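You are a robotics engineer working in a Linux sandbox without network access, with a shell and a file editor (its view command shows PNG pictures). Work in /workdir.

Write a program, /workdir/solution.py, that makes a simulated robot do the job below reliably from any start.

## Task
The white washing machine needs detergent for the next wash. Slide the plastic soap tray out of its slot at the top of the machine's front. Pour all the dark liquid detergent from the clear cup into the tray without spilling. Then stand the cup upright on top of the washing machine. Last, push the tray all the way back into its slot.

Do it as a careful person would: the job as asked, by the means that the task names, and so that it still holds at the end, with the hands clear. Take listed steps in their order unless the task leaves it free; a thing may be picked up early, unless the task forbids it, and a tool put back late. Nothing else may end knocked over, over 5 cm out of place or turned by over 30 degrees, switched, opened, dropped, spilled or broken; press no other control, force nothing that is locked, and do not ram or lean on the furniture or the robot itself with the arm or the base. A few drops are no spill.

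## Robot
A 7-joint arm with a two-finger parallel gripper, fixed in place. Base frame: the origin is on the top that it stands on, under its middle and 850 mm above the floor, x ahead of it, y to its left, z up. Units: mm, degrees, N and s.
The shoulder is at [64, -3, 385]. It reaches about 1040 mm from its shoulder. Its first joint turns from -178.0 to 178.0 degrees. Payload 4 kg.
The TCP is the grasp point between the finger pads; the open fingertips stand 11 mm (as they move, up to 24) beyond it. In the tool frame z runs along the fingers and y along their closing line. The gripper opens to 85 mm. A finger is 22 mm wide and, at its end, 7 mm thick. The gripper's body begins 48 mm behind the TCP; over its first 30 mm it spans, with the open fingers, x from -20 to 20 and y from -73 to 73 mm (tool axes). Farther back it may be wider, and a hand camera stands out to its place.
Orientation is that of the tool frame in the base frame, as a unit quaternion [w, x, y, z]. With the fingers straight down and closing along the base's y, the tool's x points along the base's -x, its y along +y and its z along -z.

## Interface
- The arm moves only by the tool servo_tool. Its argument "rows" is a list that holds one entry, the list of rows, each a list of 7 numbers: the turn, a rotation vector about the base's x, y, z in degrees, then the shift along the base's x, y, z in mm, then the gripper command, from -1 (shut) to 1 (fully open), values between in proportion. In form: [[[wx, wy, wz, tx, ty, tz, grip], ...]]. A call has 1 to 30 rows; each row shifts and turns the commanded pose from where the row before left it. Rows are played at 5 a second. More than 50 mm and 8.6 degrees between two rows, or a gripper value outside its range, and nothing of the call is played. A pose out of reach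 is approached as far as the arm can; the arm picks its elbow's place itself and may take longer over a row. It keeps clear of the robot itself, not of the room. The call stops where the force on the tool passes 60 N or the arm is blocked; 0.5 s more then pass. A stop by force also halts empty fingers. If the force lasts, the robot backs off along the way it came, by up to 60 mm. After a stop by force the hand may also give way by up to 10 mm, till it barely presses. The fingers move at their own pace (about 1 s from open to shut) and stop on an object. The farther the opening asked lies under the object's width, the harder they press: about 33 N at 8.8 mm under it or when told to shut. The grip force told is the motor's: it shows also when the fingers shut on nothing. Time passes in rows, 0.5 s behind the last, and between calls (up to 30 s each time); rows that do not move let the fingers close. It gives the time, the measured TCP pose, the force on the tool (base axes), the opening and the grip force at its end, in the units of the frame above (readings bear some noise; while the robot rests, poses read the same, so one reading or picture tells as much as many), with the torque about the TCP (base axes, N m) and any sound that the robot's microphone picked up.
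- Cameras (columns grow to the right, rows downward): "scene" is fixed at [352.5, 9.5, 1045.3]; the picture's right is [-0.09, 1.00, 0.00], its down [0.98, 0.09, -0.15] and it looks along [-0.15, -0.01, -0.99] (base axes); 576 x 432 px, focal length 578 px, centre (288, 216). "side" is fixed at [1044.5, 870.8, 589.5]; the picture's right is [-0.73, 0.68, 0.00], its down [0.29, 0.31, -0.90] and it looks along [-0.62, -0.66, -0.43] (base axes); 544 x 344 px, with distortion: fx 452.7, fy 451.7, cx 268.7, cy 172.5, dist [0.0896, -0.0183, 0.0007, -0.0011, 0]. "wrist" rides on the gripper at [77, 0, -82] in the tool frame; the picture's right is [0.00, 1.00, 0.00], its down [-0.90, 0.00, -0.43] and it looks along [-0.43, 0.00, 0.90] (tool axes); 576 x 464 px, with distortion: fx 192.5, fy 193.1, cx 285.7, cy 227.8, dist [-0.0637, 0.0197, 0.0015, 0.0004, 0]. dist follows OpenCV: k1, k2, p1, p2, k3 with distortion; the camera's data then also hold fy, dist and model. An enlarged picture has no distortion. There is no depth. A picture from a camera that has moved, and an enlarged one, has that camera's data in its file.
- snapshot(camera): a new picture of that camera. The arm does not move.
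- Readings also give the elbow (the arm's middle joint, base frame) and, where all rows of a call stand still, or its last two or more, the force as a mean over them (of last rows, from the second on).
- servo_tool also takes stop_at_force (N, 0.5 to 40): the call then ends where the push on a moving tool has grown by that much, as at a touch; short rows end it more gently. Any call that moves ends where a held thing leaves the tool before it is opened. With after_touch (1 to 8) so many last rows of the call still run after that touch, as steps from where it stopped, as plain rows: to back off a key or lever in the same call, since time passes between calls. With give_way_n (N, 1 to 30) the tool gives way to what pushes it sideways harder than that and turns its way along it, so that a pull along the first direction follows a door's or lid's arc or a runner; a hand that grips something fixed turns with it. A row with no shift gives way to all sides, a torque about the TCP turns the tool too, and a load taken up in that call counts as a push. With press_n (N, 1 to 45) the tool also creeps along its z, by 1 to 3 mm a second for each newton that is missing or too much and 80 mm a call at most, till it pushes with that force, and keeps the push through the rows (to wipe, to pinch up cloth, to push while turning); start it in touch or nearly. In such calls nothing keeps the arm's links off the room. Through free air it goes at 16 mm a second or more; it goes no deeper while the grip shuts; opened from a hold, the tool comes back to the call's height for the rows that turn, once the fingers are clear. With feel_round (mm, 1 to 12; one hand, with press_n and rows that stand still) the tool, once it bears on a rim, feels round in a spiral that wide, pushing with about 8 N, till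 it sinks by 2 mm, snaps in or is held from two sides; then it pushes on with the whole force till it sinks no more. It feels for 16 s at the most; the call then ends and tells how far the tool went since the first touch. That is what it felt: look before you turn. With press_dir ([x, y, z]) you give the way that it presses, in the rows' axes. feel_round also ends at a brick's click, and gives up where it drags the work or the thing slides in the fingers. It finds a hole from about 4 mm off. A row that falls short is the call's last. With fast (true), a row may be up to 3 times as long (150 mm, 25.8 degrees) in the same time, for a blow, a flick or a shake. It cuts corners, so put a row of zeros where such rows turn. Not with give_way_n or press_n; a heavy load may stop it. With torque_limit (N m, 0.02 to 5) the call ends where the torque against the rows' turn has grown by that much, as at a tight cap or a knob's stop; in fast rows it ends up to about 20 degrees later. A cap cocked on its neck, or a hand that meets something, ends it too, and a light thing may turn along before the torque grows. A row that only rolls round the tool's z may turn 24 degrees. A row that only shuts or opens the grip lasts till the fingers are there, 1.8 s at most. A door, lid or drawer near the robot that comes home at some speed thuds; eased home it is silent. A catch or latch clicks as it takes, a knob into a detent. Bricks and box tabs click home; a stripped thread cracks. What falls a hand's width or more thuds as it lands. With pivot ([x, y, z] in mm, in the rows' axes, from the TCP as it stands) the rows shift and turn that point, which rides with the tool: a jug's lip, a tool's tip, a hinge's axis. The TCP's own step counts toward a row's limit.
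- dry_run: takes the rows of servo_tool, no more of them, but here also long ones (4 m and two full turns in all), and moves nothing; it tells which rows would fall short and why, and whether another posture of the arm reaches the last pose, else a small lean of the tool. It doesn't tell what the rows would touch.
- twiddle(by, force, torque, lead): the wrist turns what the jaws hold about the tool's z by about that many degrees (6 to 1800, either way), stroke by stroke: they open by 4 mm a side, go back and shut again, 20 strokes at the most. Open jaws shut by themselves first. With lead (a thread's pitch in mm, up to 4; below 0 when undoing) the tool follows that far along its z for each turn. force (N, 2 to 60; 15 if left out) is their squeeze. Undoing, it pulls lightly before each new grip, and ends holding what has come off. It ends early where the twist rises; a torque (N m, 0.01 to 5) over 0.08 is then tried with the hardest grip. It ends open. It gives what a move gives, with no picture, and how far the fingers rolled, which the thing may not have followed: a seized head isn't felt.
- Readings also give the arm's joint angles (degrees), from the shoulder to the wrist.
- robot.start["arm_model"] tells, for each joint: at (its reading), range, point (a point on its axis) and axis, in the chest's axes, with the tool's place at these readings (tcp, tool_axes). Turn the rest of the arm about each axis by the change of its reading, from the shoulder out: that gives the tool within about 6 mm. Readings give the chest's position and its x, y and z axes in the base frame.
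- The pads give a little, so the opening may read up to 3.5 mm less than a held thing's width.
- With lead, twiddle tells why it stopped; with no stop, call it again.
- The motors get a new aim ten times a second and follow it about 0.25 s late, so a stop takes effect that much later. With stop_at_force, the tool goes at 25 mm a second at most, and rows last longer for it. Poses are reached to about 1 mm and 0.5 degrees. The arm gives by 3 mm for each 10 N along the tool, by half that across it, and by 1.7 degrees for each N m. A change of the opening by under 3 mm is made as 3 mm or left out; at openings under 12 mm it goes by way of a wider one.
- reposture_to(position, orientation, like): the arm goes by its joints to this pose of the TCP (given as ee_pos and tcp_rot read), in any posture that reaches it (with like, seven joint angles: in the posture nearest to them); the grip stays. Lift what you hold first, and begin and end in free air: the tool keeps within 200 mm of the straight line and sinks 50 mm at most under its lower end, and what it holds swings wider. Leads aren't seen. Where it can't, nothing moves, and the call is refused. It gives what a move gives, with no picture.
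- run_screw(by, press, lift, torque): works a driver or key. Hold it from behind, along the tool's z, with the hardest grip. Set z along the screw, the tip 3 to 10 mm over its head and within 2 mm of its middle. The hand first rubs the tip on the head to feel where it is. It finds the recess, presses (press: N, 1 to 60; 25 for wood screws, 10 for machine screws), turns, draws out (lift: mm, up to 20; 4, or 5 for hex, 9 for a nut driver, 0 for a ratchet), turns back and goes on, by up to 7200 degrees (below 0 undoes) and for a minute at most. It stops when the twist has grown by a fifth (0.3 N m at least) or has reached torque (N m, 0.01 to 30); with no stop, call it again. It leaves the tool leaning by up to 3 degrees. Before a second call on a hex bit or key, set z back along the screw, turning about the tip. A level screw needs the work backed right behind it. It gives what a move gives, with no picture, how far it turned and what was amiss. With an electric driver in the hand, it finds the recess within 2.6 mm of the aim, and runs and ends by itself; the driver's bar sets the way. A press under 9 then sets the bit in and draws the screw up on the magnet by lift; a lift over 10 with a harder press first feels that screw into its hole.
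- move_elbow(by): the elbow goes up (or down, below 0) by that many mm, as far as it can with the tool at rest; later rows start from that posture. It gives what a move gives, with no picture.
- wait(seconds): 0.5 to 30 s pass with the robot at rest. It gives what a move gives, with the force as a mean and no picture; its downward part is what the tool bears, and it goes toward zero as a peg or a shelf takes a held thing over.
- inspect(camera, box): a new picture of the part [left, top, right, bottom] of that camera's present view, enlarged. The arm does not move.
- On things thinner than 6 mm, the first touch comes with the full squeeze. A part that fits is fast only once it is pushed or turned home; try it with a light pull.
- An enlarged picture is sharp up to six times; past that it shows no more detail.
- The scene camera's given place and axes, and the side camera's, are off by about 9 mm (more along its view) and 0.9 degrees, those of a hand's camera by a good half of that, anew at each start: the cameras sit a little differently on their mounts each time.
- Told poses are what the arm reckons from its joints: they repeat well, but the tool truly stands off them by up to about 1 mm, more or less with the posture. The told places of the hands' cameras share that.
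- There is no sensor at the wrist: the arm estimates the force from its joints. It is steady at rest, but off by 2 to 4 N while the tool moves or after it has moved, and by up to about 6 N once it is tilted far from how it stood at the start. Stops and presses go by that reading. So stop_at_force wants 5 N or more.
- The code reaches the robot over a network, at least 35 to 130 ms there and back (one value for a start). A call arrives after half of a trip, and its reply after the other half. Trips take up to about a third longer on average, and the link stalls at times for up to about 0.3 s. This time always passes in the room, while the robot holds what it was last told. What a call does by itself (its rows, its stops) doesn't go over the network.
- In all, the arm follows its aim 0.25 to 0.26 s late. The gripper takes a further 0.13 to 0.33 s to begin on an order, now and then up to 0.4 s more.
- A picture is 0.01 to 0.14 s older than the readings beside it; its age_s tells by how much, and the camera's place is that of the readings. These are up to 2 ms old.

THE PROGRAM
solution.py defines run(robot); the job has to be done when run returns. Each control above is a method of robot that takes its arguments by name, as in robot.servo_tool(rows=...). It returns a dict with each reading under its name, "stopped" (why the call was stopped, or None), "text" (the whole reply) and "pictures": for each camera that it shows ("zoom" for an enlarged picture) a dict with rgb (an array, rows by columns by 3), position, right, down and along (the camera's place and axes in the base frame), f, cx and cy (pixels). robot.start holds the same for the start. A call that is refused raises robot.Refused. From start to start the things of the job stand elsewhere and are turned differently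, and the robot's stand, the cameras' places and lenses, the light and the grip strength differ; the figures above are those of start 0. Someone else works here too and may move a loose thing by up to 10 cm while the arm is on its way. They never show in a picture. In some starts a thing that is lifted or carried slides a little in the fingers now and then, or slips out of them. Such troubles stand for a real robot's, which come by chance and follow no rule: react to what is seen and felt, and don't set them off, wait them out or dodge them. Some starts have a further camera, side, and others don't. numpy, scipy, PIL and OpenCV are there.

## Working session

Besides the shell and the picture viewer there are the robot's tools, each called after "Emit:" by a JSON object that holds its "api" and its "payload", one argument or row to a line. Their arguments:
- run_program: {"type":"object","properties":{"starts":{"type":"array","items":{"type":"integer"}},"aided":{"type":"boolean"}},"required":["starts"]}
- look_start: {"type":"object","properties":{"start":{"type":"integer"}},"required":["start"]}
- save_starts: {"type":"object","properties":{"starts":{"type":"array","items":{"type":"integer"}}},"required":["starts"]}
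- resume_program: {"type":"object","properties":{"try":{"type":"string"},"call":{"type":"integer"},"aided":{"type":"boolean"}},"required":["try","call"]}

Start 0 reads:
time_s: 0.0
ee_pos: [341.0, 428.6, 231.8]
tcp_rot: [0.0, -0.001, 1.0, -0.001]
force: [0.0, 0.0, 0.0]
ft_torque: [0.0, 0.0, 0.0]
grip_width: 85.1
grip_force: 0.0
joint angles: [53.6, 37.4, -4.9, 87.3, 3.7, 55.5, 120.4]
elbow: [216.0, 202.1, 719.1]
chest position: [0.0, 0.1, 384.7]
chest axes: [[1.0, 0.0, 0.0], [0.0, 1.0, 0.0], [0.0, 0.0, 1.0]]
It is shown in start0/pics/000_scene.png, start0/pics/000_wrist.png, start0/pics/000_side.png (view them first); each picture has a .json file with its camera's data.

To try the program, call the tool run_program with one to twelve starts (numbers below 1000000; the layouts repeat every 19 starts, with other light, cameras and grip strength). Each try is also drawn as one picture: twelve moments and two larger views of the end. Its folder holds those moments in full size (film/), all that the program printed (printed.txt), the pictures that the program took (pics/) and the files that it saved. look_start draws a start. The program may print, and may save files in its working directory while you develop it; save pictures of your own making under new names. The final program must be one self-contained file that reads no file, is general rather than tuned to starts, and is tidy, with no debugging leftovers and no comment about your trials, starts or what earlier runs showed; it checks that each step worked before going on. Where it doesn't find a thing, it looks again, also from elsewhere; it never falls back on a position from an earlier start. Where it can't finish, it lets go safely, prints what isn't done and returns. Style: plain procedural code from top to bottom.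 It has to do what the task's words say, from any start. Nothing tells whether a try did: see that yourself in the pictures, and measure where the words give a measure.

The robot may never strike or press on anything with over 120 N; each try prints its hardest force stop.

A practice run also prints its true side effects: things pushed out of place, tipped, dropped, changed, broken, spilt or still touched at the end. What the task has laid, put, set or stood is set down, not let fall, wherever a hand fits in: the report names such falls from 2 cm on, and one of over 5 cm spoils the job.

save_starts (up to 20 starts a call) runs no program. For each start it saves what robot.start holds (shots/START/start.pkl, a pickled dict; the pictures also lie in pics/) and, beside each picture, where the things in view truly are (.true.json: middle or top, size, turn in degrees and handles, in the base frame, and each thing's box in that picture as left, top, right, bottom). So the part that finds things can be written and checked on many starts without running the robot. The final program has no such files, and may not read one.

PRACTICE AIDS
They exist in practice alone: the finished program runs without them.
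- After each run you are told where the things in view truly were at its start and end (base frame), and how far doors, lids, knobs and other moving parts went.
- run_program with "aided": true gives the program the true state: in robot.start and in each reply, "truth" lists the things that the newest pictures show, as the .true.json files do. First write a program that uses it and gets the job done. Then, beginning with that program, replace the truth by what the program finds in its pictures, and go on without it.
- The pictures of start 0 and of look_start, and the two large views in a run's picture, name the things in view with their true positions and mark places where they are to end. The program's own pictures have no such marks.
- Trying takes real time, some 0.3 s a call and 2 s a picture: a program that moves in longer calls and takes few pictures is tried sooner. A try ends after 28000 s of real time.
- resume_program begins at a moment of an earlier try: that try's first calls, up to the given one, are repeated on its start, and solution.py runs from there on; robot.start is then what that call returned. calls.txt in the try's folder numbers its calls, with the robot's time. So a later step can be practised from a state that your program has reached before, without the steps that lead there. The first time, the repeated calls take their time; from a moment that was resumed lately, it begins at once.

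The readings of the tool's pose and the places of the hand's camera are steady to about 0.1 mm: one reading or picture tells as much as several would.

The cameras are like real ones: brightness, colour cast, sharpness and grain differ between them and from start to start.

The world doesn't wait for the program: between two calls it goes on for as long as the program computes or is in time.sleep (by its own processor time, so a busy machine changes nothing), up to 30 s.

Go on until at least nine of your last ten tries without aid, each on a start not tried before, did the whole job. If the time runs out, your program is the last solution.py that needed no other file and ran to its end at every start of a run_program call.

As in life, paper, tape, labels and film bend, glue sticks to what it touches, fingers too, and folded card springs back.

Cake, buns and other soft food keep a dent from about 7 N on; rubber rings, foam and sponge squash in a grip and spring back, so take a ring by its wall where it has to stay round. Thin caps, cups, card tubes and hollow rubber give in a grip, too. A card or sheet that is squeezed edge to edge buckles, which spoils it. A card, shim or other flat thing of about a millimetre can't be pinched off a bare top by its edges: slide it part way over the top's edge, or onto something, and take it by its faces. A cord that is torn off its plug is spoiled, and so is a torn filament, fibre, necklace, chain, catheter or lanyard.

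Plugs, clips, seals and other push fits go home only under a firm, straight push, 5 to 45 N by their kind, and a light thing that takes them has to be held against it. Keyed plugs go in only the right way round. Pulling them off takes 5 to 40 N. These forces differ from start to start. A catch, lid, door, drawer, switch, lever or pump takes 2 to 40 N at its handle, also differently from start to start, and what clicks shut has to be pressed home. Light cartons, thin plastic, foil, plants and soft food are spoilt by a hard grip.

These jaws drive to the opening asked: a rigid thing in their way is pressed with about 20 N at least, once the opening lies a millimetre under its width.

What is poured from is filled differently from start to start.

```bash
cd /workdir; ls -laR . | head -50; cat start0/pics/*.json; nproc; python3 -V
```

```text
.:
total 16
drwxr-xr-x  4 agent agent 4096 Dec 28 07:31 .
drwxr-xr-x 22 root  root  4096 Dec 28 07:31 ..
drwxr-xr-x  2 agent agent 4096 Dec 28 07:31 pics
drwxr-xr-x  3 agent agent 4096 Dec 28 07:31 start0

./pics:
total 8
drwxr-xr-x 2 agent agent 4096 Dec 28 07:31 .
drwxr-xr-x 4 agent agent 4096 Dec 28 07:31 ..

./start0:
total 12
drwxr-xr-x 3 agent agent 4096 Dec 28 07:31 .
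drwxr-xr-x 4 agent agent 4096 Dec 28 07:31 ..
drwxr-xr-x 2 agent agent 4096 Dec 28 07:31 pics

./start0/pics:
total 904
drwxr-xr-x 2 agent agent   4096 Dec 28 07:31 .
drwxr-xr-x 3 agent agent   4096 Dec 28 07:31 ..
-rw-r--r-- 1 agent agent    193 Jan  1  1970 000_scene.json
-rw-r--r-- 1 agent agent 256423 Jan  1  1970 000_scene.png
-rw-r--r-- 1 agent agent    275 Jan  1  1970 000_side.json
-rw-r--r-- 1 agent agent 290265 Jan  1  1970 000_side.png
-rw-r--r-- 1 agent agent    271 Jan  1  1970 000_wrist.json
-rw-r--r-- 1 agent agent 355766 Jan  1  1970 000_wrist.png
{"position": [352.5, 9.5, 1045.3], "right": [-0.0941, 0.9956, 0.0], "down": [0.9844, 0.0931, -0.1491], "along": [-0.1484, -0.014, -0.9888], "f": 578.3, "cx": 288.0, "cy": 216.0, "age_s": 0.023}{"position": [1044.5, 870.8, 589.5], "right": [-0.7299, 0.6835, 0.0], "down": [0.2929, 0.3128, -0.9035], "along": [-0.6176, -0.6595, -0.4286], "f": 452.7, "cx": 268.7, "cy": 172.5, "fy": 451.7, "dist": [0.0896, -0.0183, 0.0007, -0.0011, 0], "model": "radial", "age_s": 0.046}{"position": [263.7, 429.3, 313.6], "right": [0.0002, 1.0, -0.0012], "down": [0.9032, 0.0003, 0.4291], "along": [0.4291, -0.0012, -0.9032], "f": 192.5, "cx": 285.7, "cy": 227.8, "fy": 193.1, "dist": [-0.0637, 0.0197, 0.0015, 0.0004, 0], "model": "radial", "age_s": 0.024}2
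Python 3.13.15
```

View /workdir/start0/pics/000_scene.png

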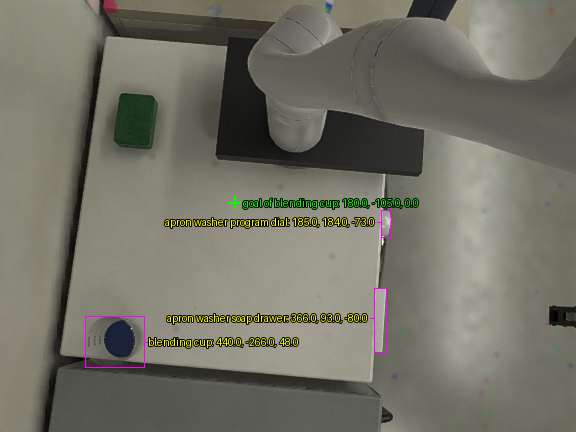

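View /workdir/start0/pics/000_wrist.png

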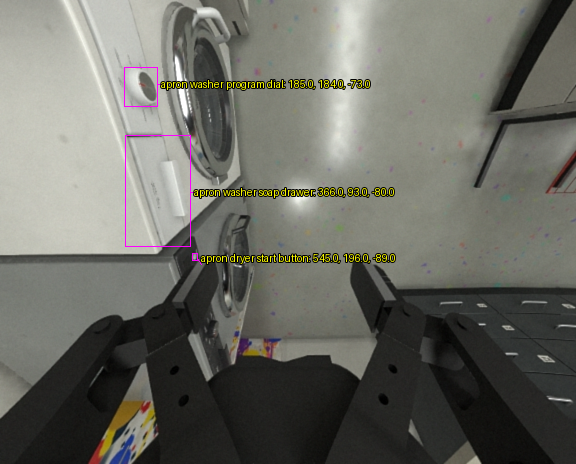

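View /workdir/start0/pics/000_side.png

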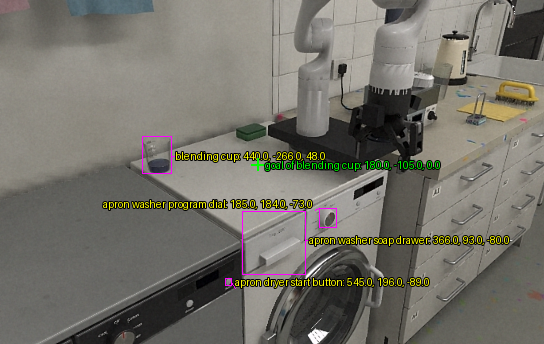

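Emit:
{"api": "save_starts", "payload": {
  "starts": [0,1,2,3,4,5,6,7,8,9,10,11,12,13,14,15,16,17,18]
}}

```text
shots/0: start.pkl, pics/000_scene.true.json, pics/000_wrist.true.json, pics/000_side.true.json
shots/1: start.pkl, pics/000_scene.true.json, pics/000_wrist.true.json, pics/000_side.true.json
shots/2: start.pkl, pics/000_scene.true.json, pics/000_wrist.true.json, pics/000_side.true.json
shots/3: start.pkl, pics/000_scene.true.json, pics/000_wrist.true.json, pics/000_side.true.json
shots/4: start.pkl, pics/000_scene.true.json, pics/000_wrist.true.json, pics/000_side.true.json
shots/5: start.pkl, pics/000_scene.true.json, pics/000_wrist.true.json, pics/000_side.true.json
shots/6: start.pkl, pics/000_scene.true.json, pics/000_wrist.true.json, pics/000_side.true.json
shots/7: start.pkl, pics/000_scene.true.json, pics/000_wrist.true.json, pics/000_side.true.json
shots/8: start.pkl, pics/000_scene.true.json, pics/000_wrist.true.json, pics/000_side.true.json
shots/9: start.pkl, pics/000_scene.true.json, pics/000_wrist.true.json, pics/000_side.true.json
shots/10: start.pkl, pics/000_scene.true.json, pics/000_wrist.true.json, pics/000_side.true.json
shots/11: start.pkl, pics/000_scene.true.json, pics/000_wrist.true.json, pics/000_side.true.json
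shots/12: start.pkl, pics/000_scene.true.json, pics/000_wrist.true.json, pics/000_side.true.json
shots/13: start.pkl, pics/000_scene.true.json, pics/000_wrist.true.json, pics/000_side.true.json
shots/14: start.pkl, pics/000_scene.true.json, pics/000_wrist.true.json, pics/000_side.true.json
shots/15: start.pkl, pics/000_scene.true.json, pics/000_wrist.true.json, pics/000_side.true.json
shots/16: start.pkl, pics/000_scene.true.json, pics/000_wrist.true.json, pics/000_side.true.json
shots/17: start.pkl, pics/000_scene.true.json, pics/000_wrist.true.json, pics/000_side.true.json
shots/18: start.pkl, pics/000_scene.true.json, pics/000_wrist.true.json, pics/000_side.true.json
```

```bash
cd /workdir; ls shots/0 shots/0/pics; cat shots/0/pics/*.true.json; echo; python3 -c "
import pickle
d=pickle.load(open('shots/0/start.pkl','rb'))
for k,v in d.items():
    if k=='pictures':
        for c,p in v.items(): print(c,{a:(b.shape if a=='rgb' else b) for a,b in p.items()})
    else: print(k,v)
"
```

```text
shots/0:
pics
start.pkl

shots/0/pics:
000_scene.json
000_scene.png
000_scene.true.json
000_side.json
000_side.png
000_side.true.json
000_wrist.json
000_wrist.png
000_wrist.true.json
{"time_s": 0.0, "things": [{"name": "apron washer soap drawer", "centre": [366.0, 93.0, -80.0], "handles": [[370.0, 198.0, -99.0]], "moves": "slides", "axis": [0.0, 1.0, 0.0], "now": 0.0, "shut_open": [0.0, 200.0], "box": [374, 288, 386, 352]}, {"name": "blending cup", "centre": [440.0, -266.0, 48.0], "size": [80.0, 78.0, 95.0], "yaw": -2.0, "tilt": 0, "foot_top_z": [0.0, 95.0], "box": [85, 316, 144, 367]}, {"name": "apron washer top", "top": [180.0, -105.0, 0.0], "size": [580.0, 530.0], "yaw": 180.0}, {"name": "apron washer program dial", "centre": [185.0, 184.0, -73.0], "handles": [[185.0, 186.0,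 -73.0]], "moves": "turns", "axis": [0.0, -1.0, 0.0], "pivot": [185.0, 174.0, -73.0], "now": -0.0, "shut_open": [0.0, 315.0], "box": [381, 210, 391, 237]}, {"name": "apron dryer start button", "centre": [545.0, 196.0, -89.0], "handles": [[545.0, 198.0, -89.0]], "moves": "slides", "axis": [0.0, -1.0, 0.0], "now": -0.0, "shut_open": [0.0, 2.0]}]}{"time_s": 0.0, "things": [{"name": "apron washer soap drawer", "centre": [366.0, 93.0, -80.0], "handles": [[370.0, 198.0, -99.0]], "moves": "slides", "axis": [0.0, 1.0, 0.0], "now": 0.0, "shut_open": [0.0, 200.0], "box": [242, 211, 305, 274]}, {"name": "blending cup", "centre": [440.0, -266.0, 48.0], "size": [80.0, 78.0, 95.0], "yaw": -2.0, "tilt": 0, "foot_top_z": [0.0, 95.0], "box": [142, 136, 171, 173]}, {"name": "apron washer top", "top": [180.0, -105.0, 0.0], "size": [580.0, 530.0], "yaw": 180.0}, {"name": "apron washer program dial", "centre": [185.0, 184.0, -73.0], "handles": [[185.0, 186.0, -73.0]], "moves": "turns", "axis": [0.0, -1.0, 0.0], "pivot": [185.0, 174.0, -73.0], "now": -0.0, "shut_open": [0.0, 315.0], "box": [319, 208, 336, 227]}, {"name": "apron dryer start button", "centre": [545.0, 196.0, -89.0], "handles": [[545.0, 198.0, -89.0]], "moves": "slides", "axis": [0.0, -1.0, 0.0], "now": -0.0, "shut_open": [0.0, 2.0], "box": [225, 278, 231, 285]}]}{"time_s": 0.0, "things": [{"name": "apron washer soap drawer", "centre": [366.0, 93.0, -80.0], "handles": [[370.0, 198.0, -99.0]], "moves": "slides", "axis": [0.0, 1.0, 0.0], "now": 0.0, "shut_open": [0.0, 200.0], "box": [125, 135, 190, 246]}, {"name": "blending cup", "centre": [440.0, -266.0, 48.0], "size": [80.0, 78.0, 95.0], "yaw": -2.0, "tilt": 0, "foot_top_z": [0.0, 95.0]}, {"name": "apron washer top", "top": [180.0, -105.0, 0.0], "size": [580.0, 530.0], "yaw": 180.0},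 {"name": "apron washer program dial", "centre": [185.0, 184.0, -73.0], "handles": [[185.0, 186.0, -73.0]], "moves": "turns", "axis": [0.0, -1.0, 0.0], "pivot": [185.0, 174.0, -73.0], "now": -0.0, "shut_open": [0.0, 315.0], "box": [124, 67, 157, 106]}, {"name": "apron dryer start button", "centre": [545.0, 196.0, -89.0], "handles": [[545.0, 198.0, -89.0]], "moves": "slides", "axis": [0.0, -1.0, 0.0], "now": -0.0, "shut_open": [0.0, 2.0], "box": [192, 253, 197, 260]}]}
stopped None
text time_s: 0.0
ee_pos: [341.0, 428.6, 231.8]
tcp_rot: [0.0, -0.001, 1.0, -0.001]
force: [0.0, 0.0, 0.0]
ft_torque: [0.0, 0.0, 0.0]
grip_width: 85.1
grip_force: 0.0
joint angles: [53.6, 37.4, -4.9, 87.3, 3.7, 55.5, 120.4]
elbow: [216.0, 202.1, 719.1]
chest position: [0.0, 0.1, 384.7]
chest axes: [[1.0, 0.0, 0.0], [0.0, 1.0, 0.0], [0.0, 0.0, 1.0]]
time_s 0.0
ee_pos [341.0, 428.6, 231.8]
tcp_rot [0.0, -0.001, 1.0, -0.001]
force [0.0, 0.0, 0.0]
ft_torque [0.0, 0.0, 0.0]
grip_width 85.1
grip_force 0.0
joint angles [53.6, 37.4, -4.9, 87.3, 3.7, 55.5, 120.4]
elbow [216.0, 202.1, 719.1]
chest position [0.0, 0.1, 384.7]
chest axes [[1.0, 0.0, 0.0], [0.0, 1.0, 0.0], [0.0, 0.0, 1.0]]
scene {'position': array([ 352.5,    9.5, 1045.3]), 'right': array([-0.0941,  0.9956,  0.    ]), 'down': array([ 0.9844,  0.0931, -0.1491]), 'along': array([-0.1484, -0.014 , -0.9888]), 'f': 578.3, 'cx': 288.0, 'cy': 216.0, 'age_s': 0.023, 'rgb': (432, 576, 3)}
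wrist {'position': array([263.7, 429.3, 313.6]), 'right': array([ 2.0e-04,  1.0e+00, -1.2e-03]), 'down': array([9.032e-01, 3.000e-04, 4.291e-01]), 'along': array([ 0.4291, -0.0012, -0.9032]), 'f': 192.5, 'cx': 285.7, 'cy': 227.8, 'fy': 193.1, 'dist': array([-0.0637,  0.0197,  0.0015,  0.0004,  0.    ]), 'model': 'radial', 'age_s': 0.024, 'rgb': (464, 576, 3)}
side {'position': array([1044.5,  870.8,  589.5]), 'right': array([-0.7299,  0.6835,  0.    ]), 'down': array([ 0.2929,  0.3128, -0.9035]), 'along': array([-0.6176, -0.6595, -0.4286]), 'f': 452.7, 'cx': 268.7, 'cy': 172.5, 'fy': 451.7, 'dist': array([ 0.0896, -0.0183,  0.0007, -0.0011,  0.    ]), 'model': 'radial', 'age_s': 0.046, 'rgb': (344, 544, 3)}
arm_model {'at': [53.61, 37.41, -4.94, 87.32, 3.67, 55.5, 120.44], 'range': [[-175.0, 175.0], [-126.0, 126.0], [-175.0, 175.0], [2.0, 145.0], [-175.0, 175.0], [-117.0, 117.0], [-175.0, 175.0]], 'point': [[60.0, 0.0, -128.3], [64.3, -3.2, 0.0], [145.3, 95.9, 167.1], [215.7, 202.2, 334.6], [297.2, 353.7, 216.7], [341.1, 429.0, 156.5], [340.9, 428.9, -10.9]], 'axis': [[0.0, 0.0, 1.0], [-0.805, 0.5932, 0.0], [-0.3604, -0.4891, -0.7943], [-0.8426, 0.5359, 0.0523], [-0.4165, -0.7103, 0.5674], [-0.8627, 0.5057, -0.0003], [0.0003, 0.0012, 1.0]], 'slides': [False, False, False, False, False, False, False], 'tcp': [340.9, 428.7, -153.0], 'tool_axes': [[-1.0, -0.0012, 0.0003], [-0.0012, 1.0, -0.0012], [-0.0003, -0.0012, -1.0]]}
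```

```bash
cd /workdir; cat > mont.py <<'E'
import sys, cv2, numpy as np
def mont(files, cols, out, scale=1.0, labels=None):
    ims=[cv2.imread(f) if isinstance(f,str) else f for f in files]
    h=max(i.shape[0] for i in ims); w=max(i.shape[1] for i in ims)
    rows=(len(ims)+cols-1)//cols
    M=np.zeros((rows*h,cols*w,3),np.uint8)
    for k,i in enumerate(ims):
        r,c=divmod(k,cols); i=i.copy()
        cv2.putText(i,str(labels[k] if labels else k),(5,20),0,0.7,(0,0,255),2)
        M[r*h:r*h+i.shape[0],c*w:c*w+i.shape[1]]=i
    if scale!=1: M=cv2.resize(M,None,fx=scale,fy=scale,interpolation=cv2.INTER_AREA)
    cv2.imwrite(out,M)
if __name__=='__main__':
    mont(sys.argv[4:],int(sys.argv[2]),sys.argv[1],float(sys.argv[3]),[f.split('/')[-1][:12] for f in sys.argv[4:]])
E
mkdir -p v; python3 -c "
from mont import *
for c in ['scene','wrist','side']:
    mont([f'shots/{i}/pics/000_{c}.png' for i in range(9)],3,f'v/{c}_a.png',1,list(range(9)))
    mont([f'shots/{i}/pics/000_{c}.png' for i in range(9,19)],4,f'v/{c}_b.png',0.85,list(range(9,19)))
"
```

```text
(no output)
```

View /workdir/v/scene_a.png

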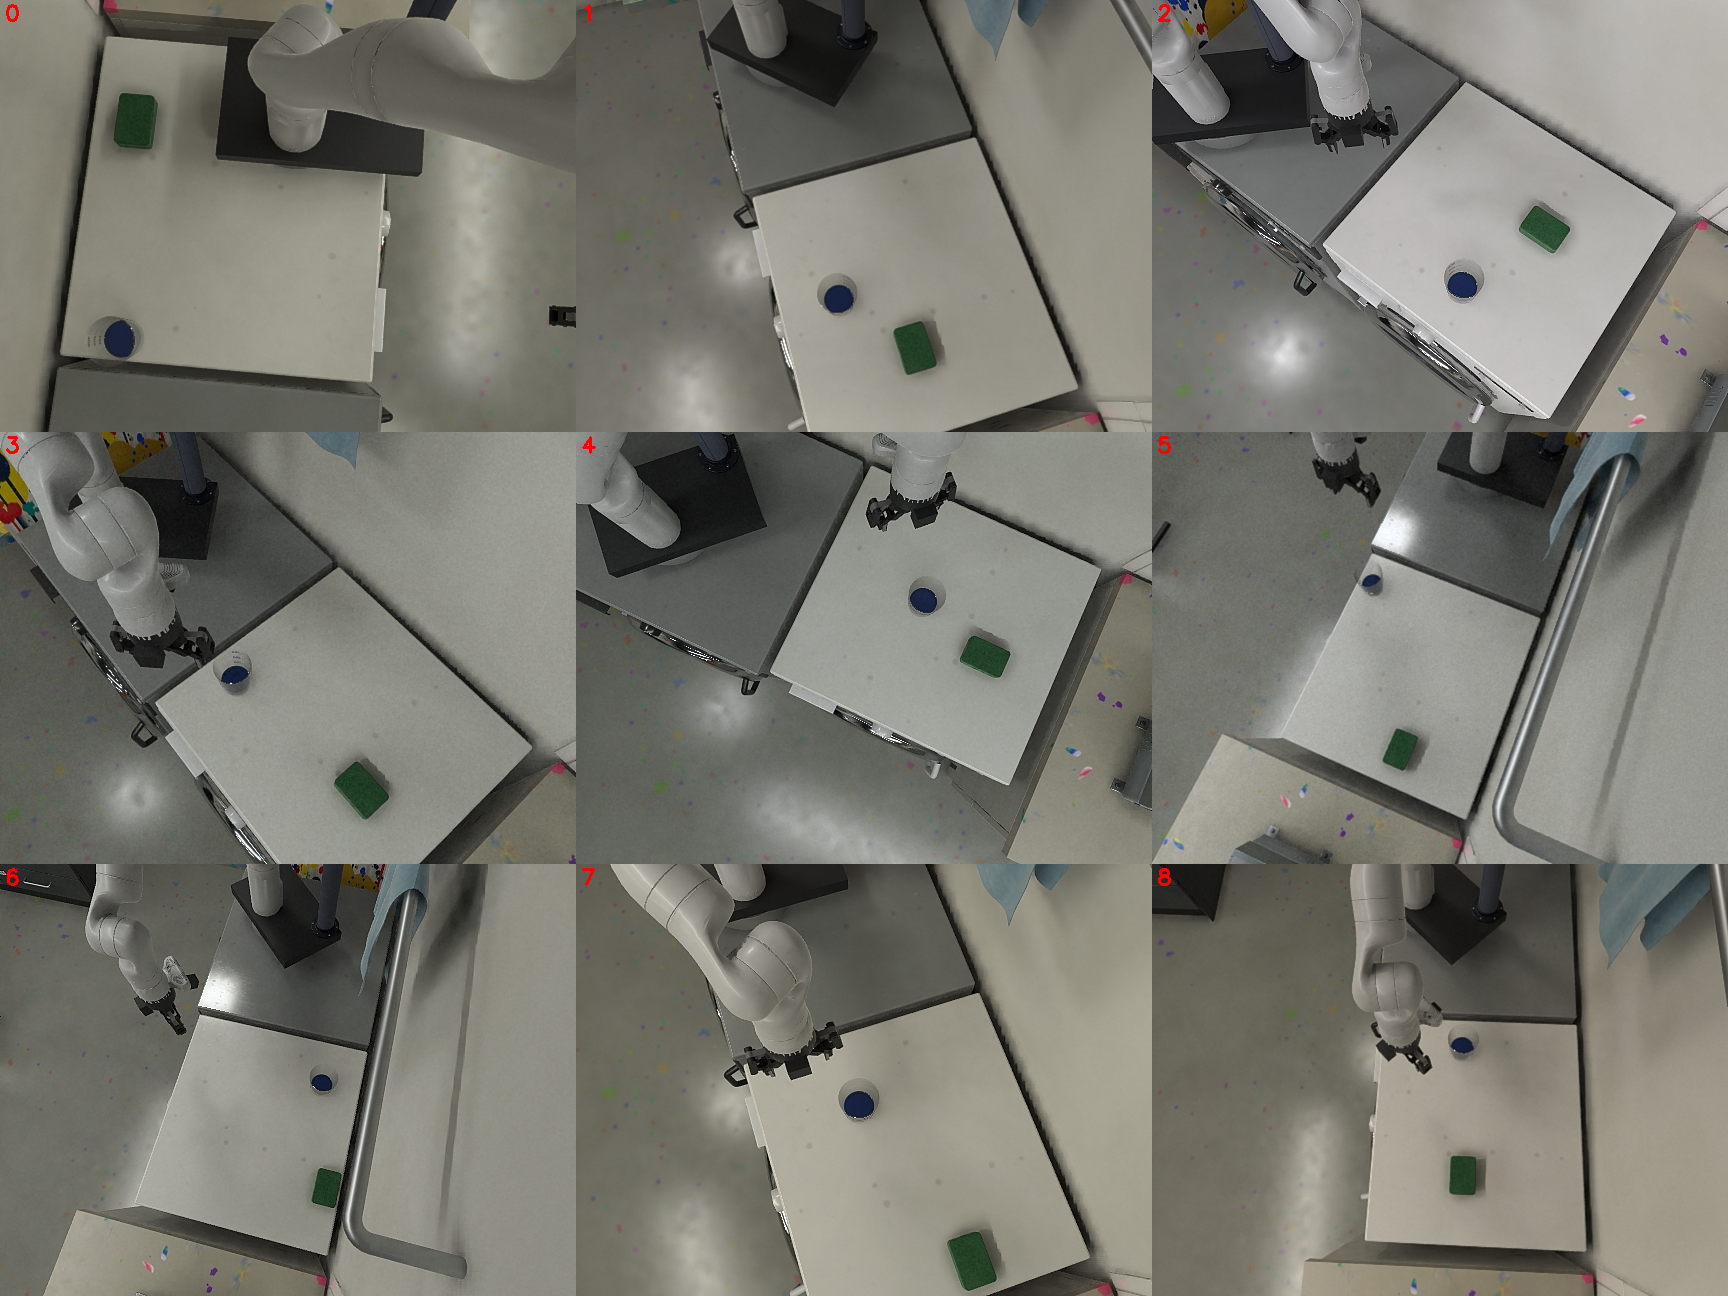

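View /workdir/v/scene_b.png

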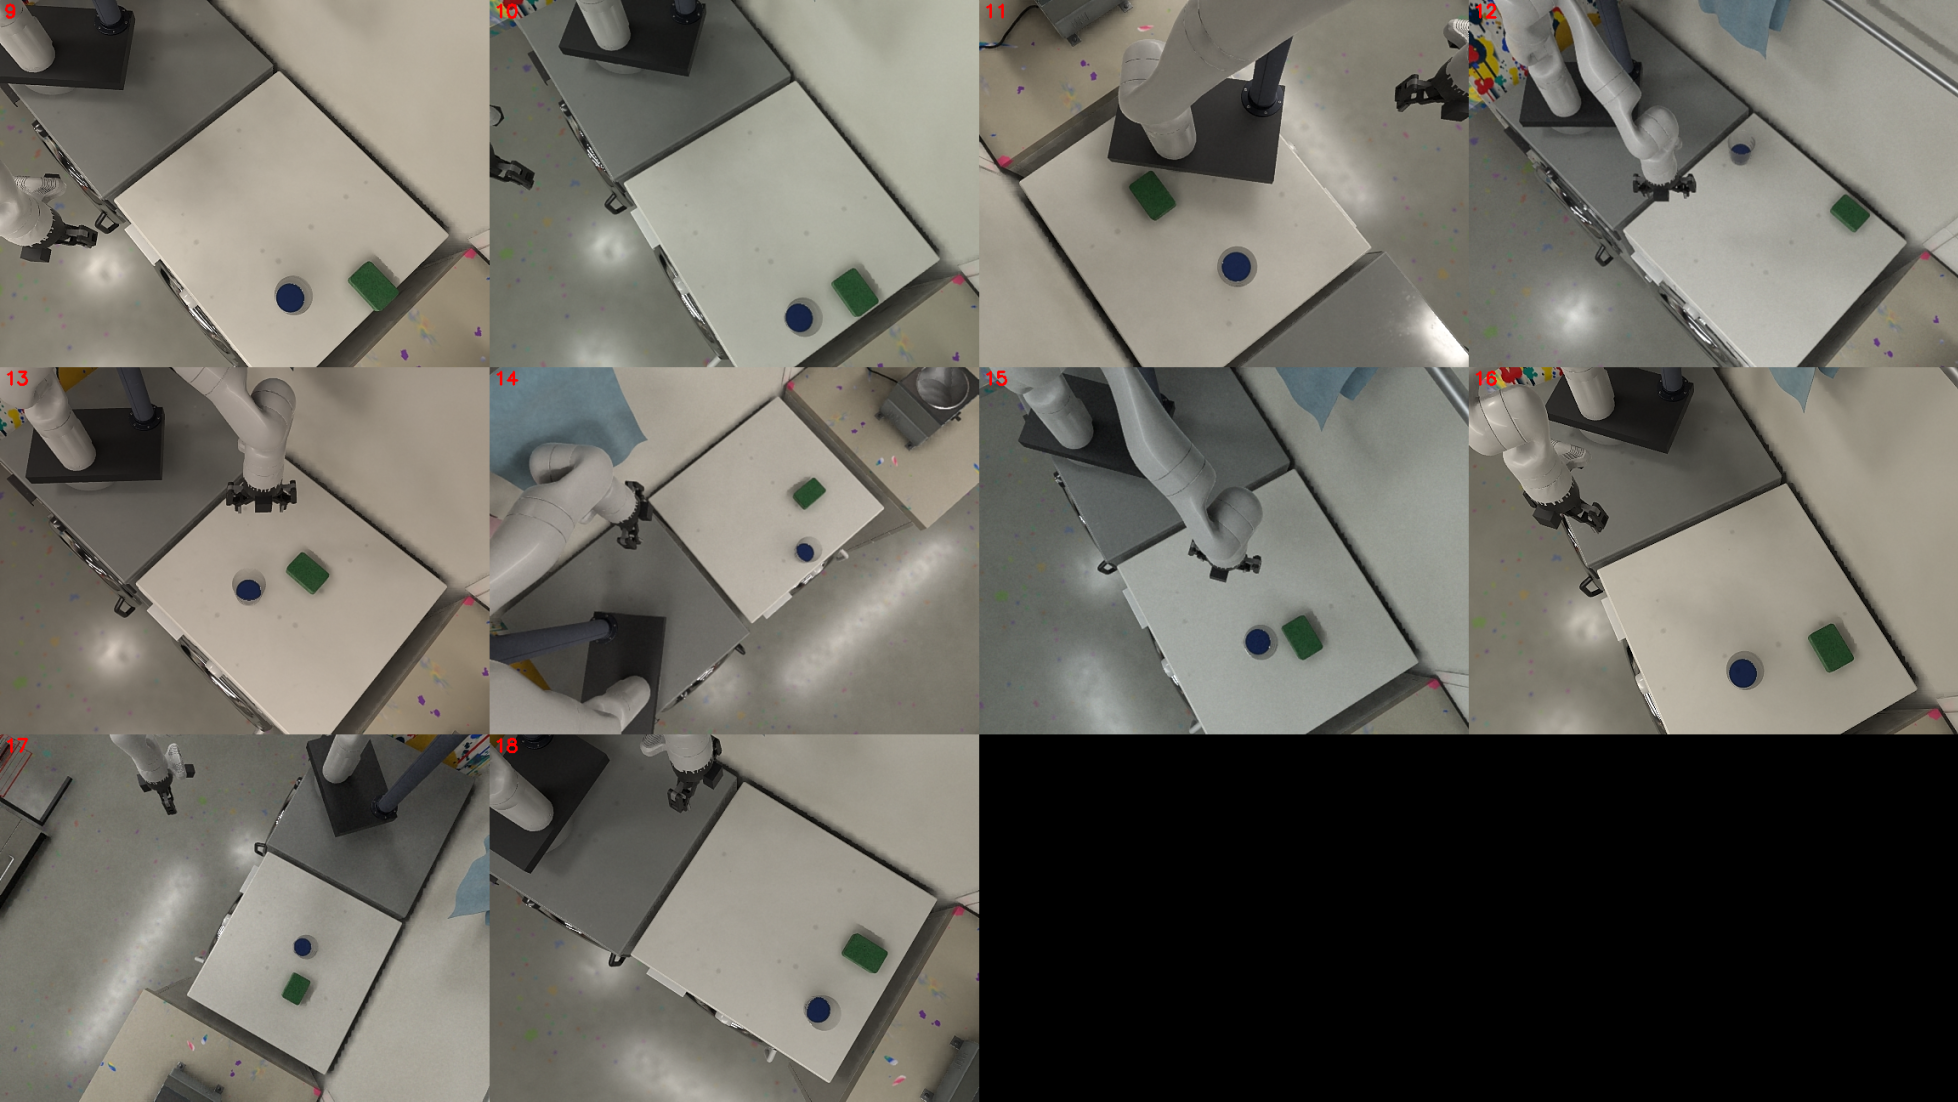

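View /workdir/v/wrist_a.png

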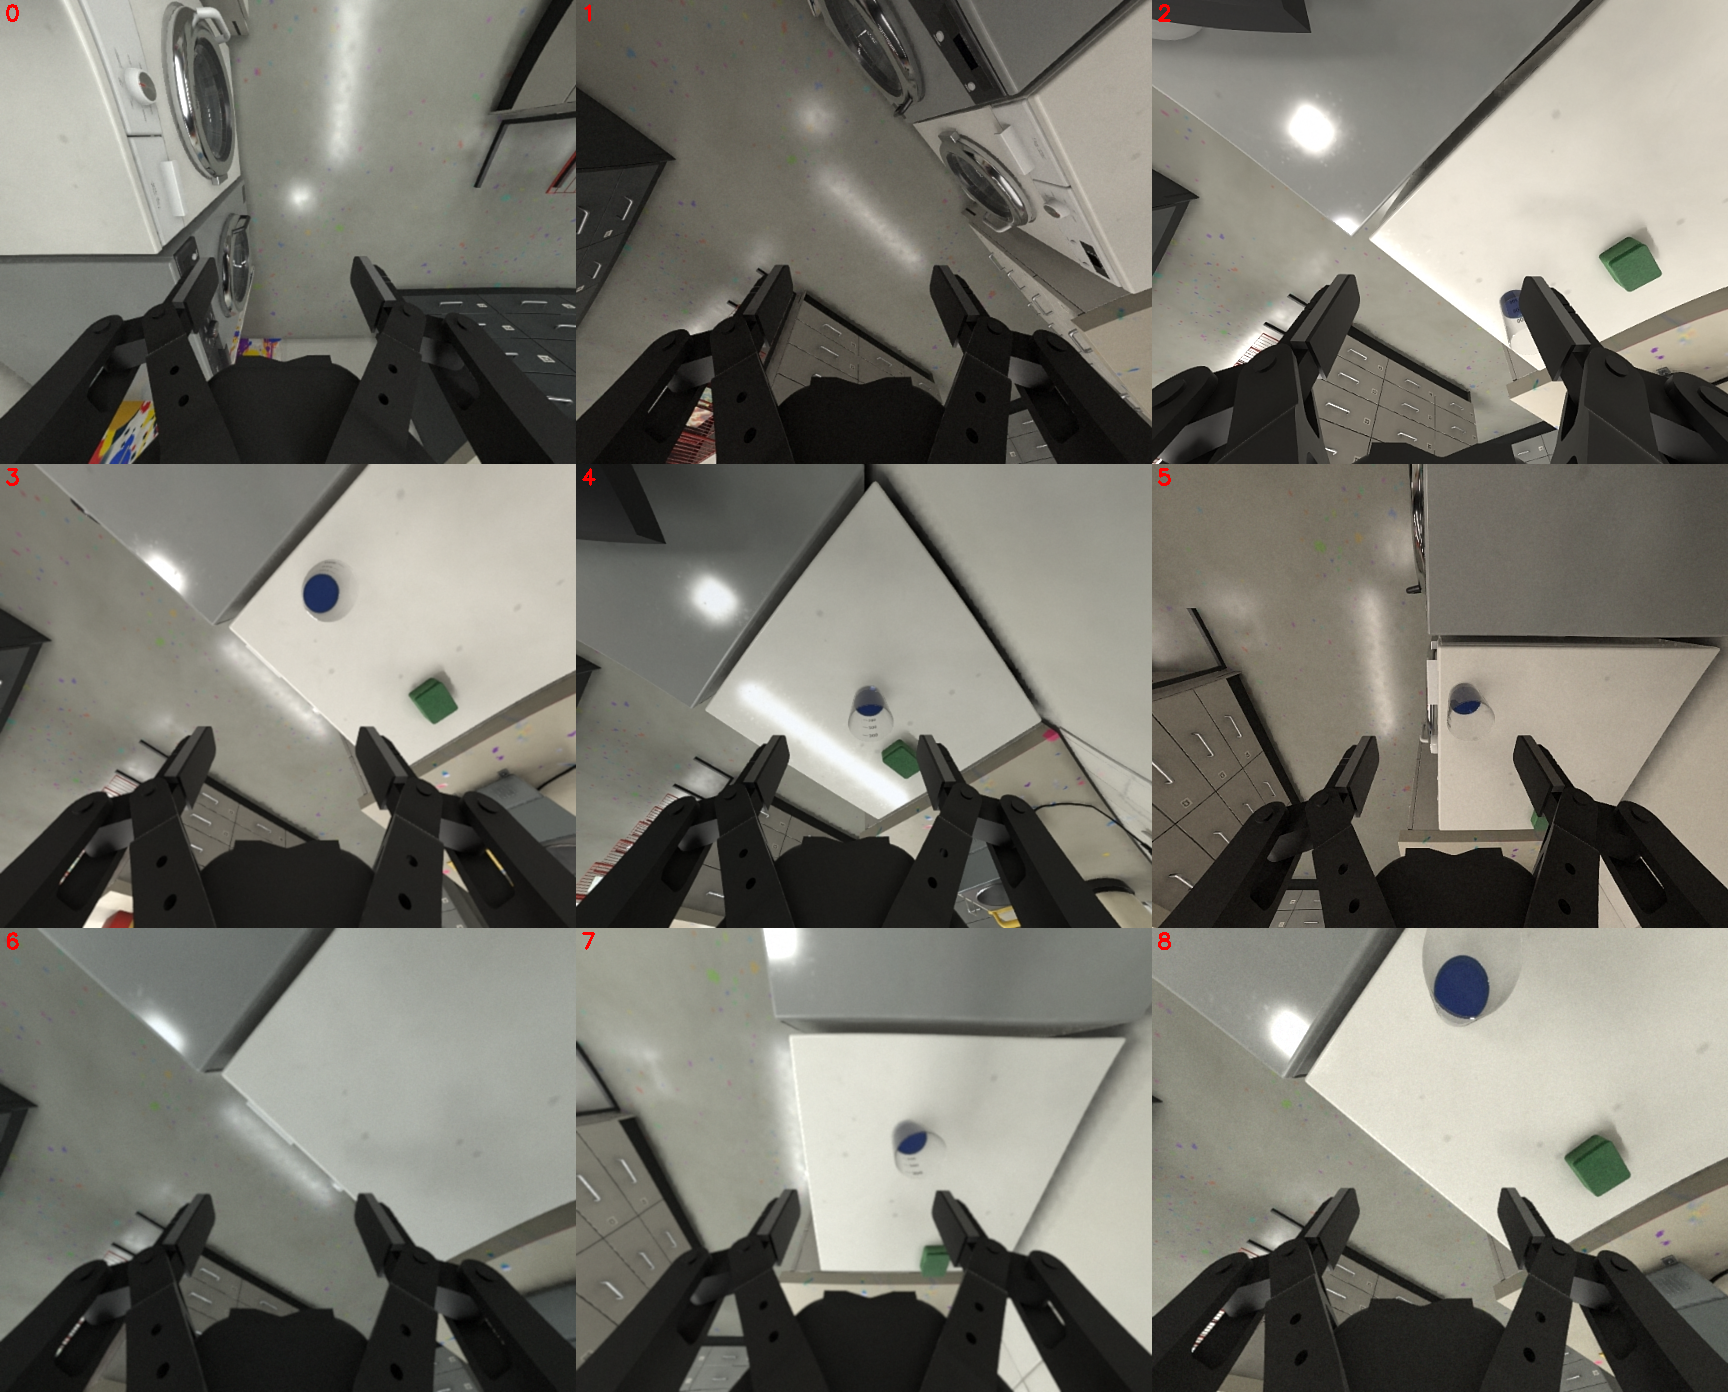

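```bash
cd /workdir; python3 -c "
import pickle,json
for i in range(19):
    d=pickle.load(open(f'shots/{i}/start.pkl','rb'))
    t=json.load(open(f'shots/{i}/pics/000_scene.true.json'))['things']
    print(i,d['ee_pos'],d['tcp_rot'],d['chest position'],d['pictures']['scene']['position'], list(d['pictures']))
    for x in t:
        if 'drawer' in x['name']: print('   dr',x['centre'],x['handles'],x['axis'],x['shut_open'],x['now'])
        elif 'cup' in x['name']: print('   cup',x['name'],x['centre'],x['size'],x['yaw'])
        elif 'top' in x['name']: print('   top',x['top'],x['size'],x['yaw'])
        elif 'dial' in x['name']: print('   dial',x['centre'])
"
```

```text
0 [341.0, 428.6, 231.8] [0.0, -0.001, 1.0, -0.001] [0.0, 0.1, 384.7] [ 352.5    9.5 1045.3] ['scene', 'wrist', 'side']
   dr [366.0, 93.0, -80.0] [[370.0, 198.0, -99.0]] [0.0, 1.0, 0.0] [0.0, 200.0] 0.0
   cup blending cup [440.0, -266.0, 48.0] [80.0, 78.0, 95.0] -2.0
   top [180.0, -105.0, 0.0] [580.0, 530.0] 180.0
   dial [185.0, 184.0, -73.0]
1 [525.7, -137.0, 273.5] [0.0, 0.001, 1.0, 0.0] [-0.1, 0.1, 384.9] [ 636.9  577.4 1093.6] ['scene', 'wrist', 'side']
   dr [408.0, 277.0, -80.0] [[479.0, 199.0, -99.0]] [0.71, -0.71, 0.0] [0.0, 200.0] 0.0
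   cup blending cup [497.0, 438.0, 48.0] [80.0, 78.0, 95.0] -97.0
   top [399.0, 548.0, 0.0] [580.0, 530.0] 45.0
2 [284.8, 341.1, 240.5] [0.0, 0.0, 1.0, 0.0] [-0.1, -0.0, 384.8] [ 750.8  420.8 1018.9] ['scene', 'wrist', 'side']
   dr [408.0, 348.0, -80.0] [[479.0, 270.0, -99.0]] [0.71, -0.71, 0.0] [0.0, 200.0] 0.0
   cup blending cup [527.0, 506.0, 48.0] [80.0, 78.0, 95.0] -69.0
   top [399.0, 619.0, 0.0] [580.0, 530.0] 45.0
3 [480.4, 254.2, 311.3] [0.0, 0.0, 1.0, 0.0] [-0.0, -0.1, 384.7] [ 790.8  475.3 1029.9] ['scene', 'wrist', 'side']
   dr [479.0, 277.0, -80.0] [[550.0, 200.0, -99.0]] [0.71, -0.71, 0.0] [0.0, 200.0] 0.0
   cup blending cup [395.0, 316.0, 48.0] [80.0, 78.0, 95.0] -100.0
   top [470.0, 548.0, 0.0] [580.0, 530.0] 45.0
   dial [671.0, 340.0, -73.0]
4 [277.0, 467.2, 285.7] [0.0, 0.0, 1.0, 0.0] [0.0, -0.1, 384.9] [ 553.5  283.  1074.7] ['scene', 'wrist', 'side']
   dr [444.0, 242.0, -80.0] [[515.0, 164.0, -99.0]] [0.71, -0.71, 0.0] [0.0, 200.0] 0.0
   cup blending cup [388.0, 490.0, 48.0] [80.0, 78.0, 95.0] 91.0
   top [435.0, 513.0, 0.0] [580.0, 530.0] 45.0
5 [422.0, -217.0, 280.0] [0.0, 0.002, 1.0, 0.0] [-0.1, 0.1, 384.8] [ 854.7  181.7 1034.2] ['scene', 'wrist', 'side']
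   dr [534.0, -143.0, -80.0] [[530.0, -248.0, -99.0]] [0.0, -1.0, 0.0] [0.0, 200.0] 0.0
   cup blending cup [523.0, -168.0, 48.0] [80.0, 78.0, 95.0] 13.0
   top [720.0, 55.0, 0.0] [580.0, 530.0] 0.0
6 [485.8, 266.9, 201.5] [0.0, 0.0, 1.0, 0.0] [0.1, -0.1, 384.7] [ 443.9  778.  1033.3] ['scene', 'wrist', 'side']
   dr [444.0, 312.0, -80.0] [[515.0, 235.0, -99.0]] [0.71, -0.71, 0.0] [0.0, 200.0] 0.0
   cup blending cup [215.0, 586.0, 48.0] [80.0, 78.0, 95.0] 171.0
   top [435.0, 583.0, 0.0] [580.0, 530.0] 45.0
   dial [636.0, 375.0, -73.0]
7 [543.7, 2.9, 269.6] [0.001, 0.0, 1.0, 0.0] [-0.0, 0.1, 384.8] [ 820.3   18.2 1068. ] ['scene', 'wrist', 'side']
   dr [534.0, -43.0, -80.0] [[530.0, -148.0, -99.0]] [0.0, -1.0, 0.0] [0.0, 200.0] 0.0
   cup blending cup [592.0, 88.0, 48.0] [80.0, 78.0, 95.0] 87.0
   top [720.0, 155.0, 0.0] [580.0, 530.0] 0.0
   dial [715.0, -135.0, -73.0]
8 [401.9, 366.1, 213.3] [0.001, 0.002, 1.0, 0.001] [-0.0, 0.0, 384.7] [ 532.7  632.5 1056.5] ['scene', 'wrist', 'side']
   dr [373.0, 312.0, -80.0] [[444.0, 235.0, -99.0]] [0.71, -0.71, 0.0] [0.0, 200.0] 0.0
   cup blending cup [252.0, 400.0, 48.0] [80.0, 78.0, 95.0] 28.0
   top [364.0, 583.0, 0.0] [580.0, 530.0] 45.0
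   dial [565.0, 375.0, -73.0]
9 [526.5, 202.0, 211.0] [0.0, 0.0, 1.0, 0.0] [-0.0, 0.1, 384.7] [ 666.   557.1 1048.1] ['scene', 'wrist', 'side']
   dr [408.0, 348.0, -80.0] [[479.0, 270.0, -99.0]] [0.71, -0.71, 0.0] [0.0, 200.0] 0.0
   cup blending cup [589.0, 649.0, 48.0] [80.0, 78.0, 95.0] 126.0
   top [399.0, 619.0, 0.0] [580.0, 530.0] 45.0
   dial [601.0, 411.0, -73.0]
10 [536.5, -13.3, 295.9] [0.001, 0.0, 1.0, -0.001] [0.0, -0.1, 384.8] [ 704.9  462.9 1045. ] ['scene', 'wrist', 'side']
   dr [444.0, 242.0, -80.0] [[515.0, 164.0, -99.0]] [0.71, -0.71, 0.0] [0.0, 200.0] 0.0
   cup blending cup [657.0, 598.0, 48.0] [80.0, 78.0, 95.0] -59.0
   top [435.0, 513.0, 0.0] [580.0, 530.0] 45.0
11 [-17.8, 459.4, 241.6] [0.0, 0.001, 1.0, 0.0] [0.0, 0.1, 384.7] [315.9 144.7 993.3] ['scene', 'wrist', 'side']
   dr [193.0, 324.0, -80.0] [[122.0, 402.0, -99.0]] [-0.71, 0.71, 0.0] [0.0, 200.0] 0.0
   cup blending cup [301.0, 165.0, 48.0] [80.0, 78.0, 95.0] 97.0
   top [202.0, 53.0, 0.0] [580.0, 530.0] -135.0
   dial [0.0, 261.0, -73.0]
12 [403.3, 325.7, 244.0] [0.0, 0.0, 1.0, 0.0] [0.1, 0.1, 384.9] [ 849.2  452.8 1371.1] ['scene', 'wrist', 'side']
   dr [444.0, 312.0, -80.0] [[515.0, 235.0, -99.0]] [0.71, -0.71, 0.0] [0.0, 200.0] 0.0
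   cup blending cup [185.0, 519.0, 48.0] [80.0, 78.0, 95.0] -162.0
   top [435.0, 583.0, 0.0] [580.0, 530.0] 45.0
   dial [636.0, 375.0, -73.0]
13 [281.3, 465.0, 216.6] [0.0, 0.0, 1.0, 0.0] [-0.1, 0.3, 384.7] [ 682.3  414.2 1045.1] ['scene', 'wrist', 'side']
   dr [408.0, 277.0, -80.0] [[479.0, 199.0, -99.0]] [0.71, -0.71, 0.0] [0.0, 200.0] 0.0
   cup blending cup [421.0, 436.0, 48.0] [80.0, 78.0, 95.0] 41.0
   top [399.0, 548.0, 0.0] [580.0, 530.0] 45.0
   dial [601.0, 340.0, -73.0]
14 [84.5, 451.9, 311.3] [-0.001, 0.002, 1.0, 0.0] [-0.1, -0.0, 384.7] [ 326.1  278.  1062.9] ['scene', 'wrist', 'side']
   dr [408.0, 348.0, -80.0] [[479.0, 270.0, -99.0]] [0.71, -0.71, 0.0] [0.0, 200.0] 0.0
   cup blending cup [537.0, 455.0, 48.0] [80.0, 78.0, 95.0] -76.0
   top [400.0, 619.0, 0.0] [580.0, 530.0] 45.0
15 [299.8, 452.7, 210.8] [-0.001, 0.0, 1.0, -0.001] [-0.1, -0.1, 384.7] [ 453.7  479.9 1084.2] ['scene', 'wrist', 'side']
   dr [373.0, 312.0, -80.0] [[444.0, 235.0, -99.0]] [0.71, -0.71, 0.0] [0.0, 200.0] 0.0
   cup blending cup [440.0, 580.0, 48.0] [80.0, 78.0, 95.0] 167.0
   top [364.0, 583.0, 0.0] [580.0, 530.0] 45.0
   dial [565.0, 375.0, -73.0]
16 [435.1, 163.6, 272.4] [0.0, 0.001, 1.0, 0.0] [-0.0, -0.0, 384.9] [ 689.9  527.  1055.6] ['scene', 'wrist', 'side']
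   dr [479.0, 277.0, -80.0] [[550.0, 199.0, -99.0]] [0.71, -0.71, 0.0] [0.0, 200.0] 0.0
   cup blending cup [582.0, 562.0, 48.0] [80.0, 78.0, 95.0] 106.0
   top [470.0, 548.0, 0.0] [580.0, 530.0] 45.0
17 [619.6, 2.7, 227.3] [0.0, 0.0, 1.0, 0.0] [0.1, 0.2, 384.9] [ 514.7  505.8 1130.1] ['scene', 'wrist', 'side']
   dr [373.0, 312.0, -80.0] [[444.0, 235.0, -99.0]] [0.71, -0.71, 0.0] [0.0, 200.0] 0.0
   cup blending cup [333.0, 548.0, 48.0] [80.0, 78.0, 95.0] -147.0
   top [364.0, 583.0, 0.0] [580.0, 530.0] 45.0
18 [408.5, 211.3, 269.1] [0.0, 0.0, 1.0, 0.0] [0.0, -0.1, 384.8] [ 662.5  -45.8 1085.6] ['scene', 'wrist', 'side']
   dr [534.0, -93.0, -80.0] [[530.0, -198.0, -99.0]] [0.0, -1.0, 0.0] [0.0, 200.0] 0.0
   cup blending cup [895.0, -33.0, 48.0] [80.0, 78.0, 95.0] -84.0
   top [720.0, 105.0, 0.0] [580.0, 530.0] 0.0
```

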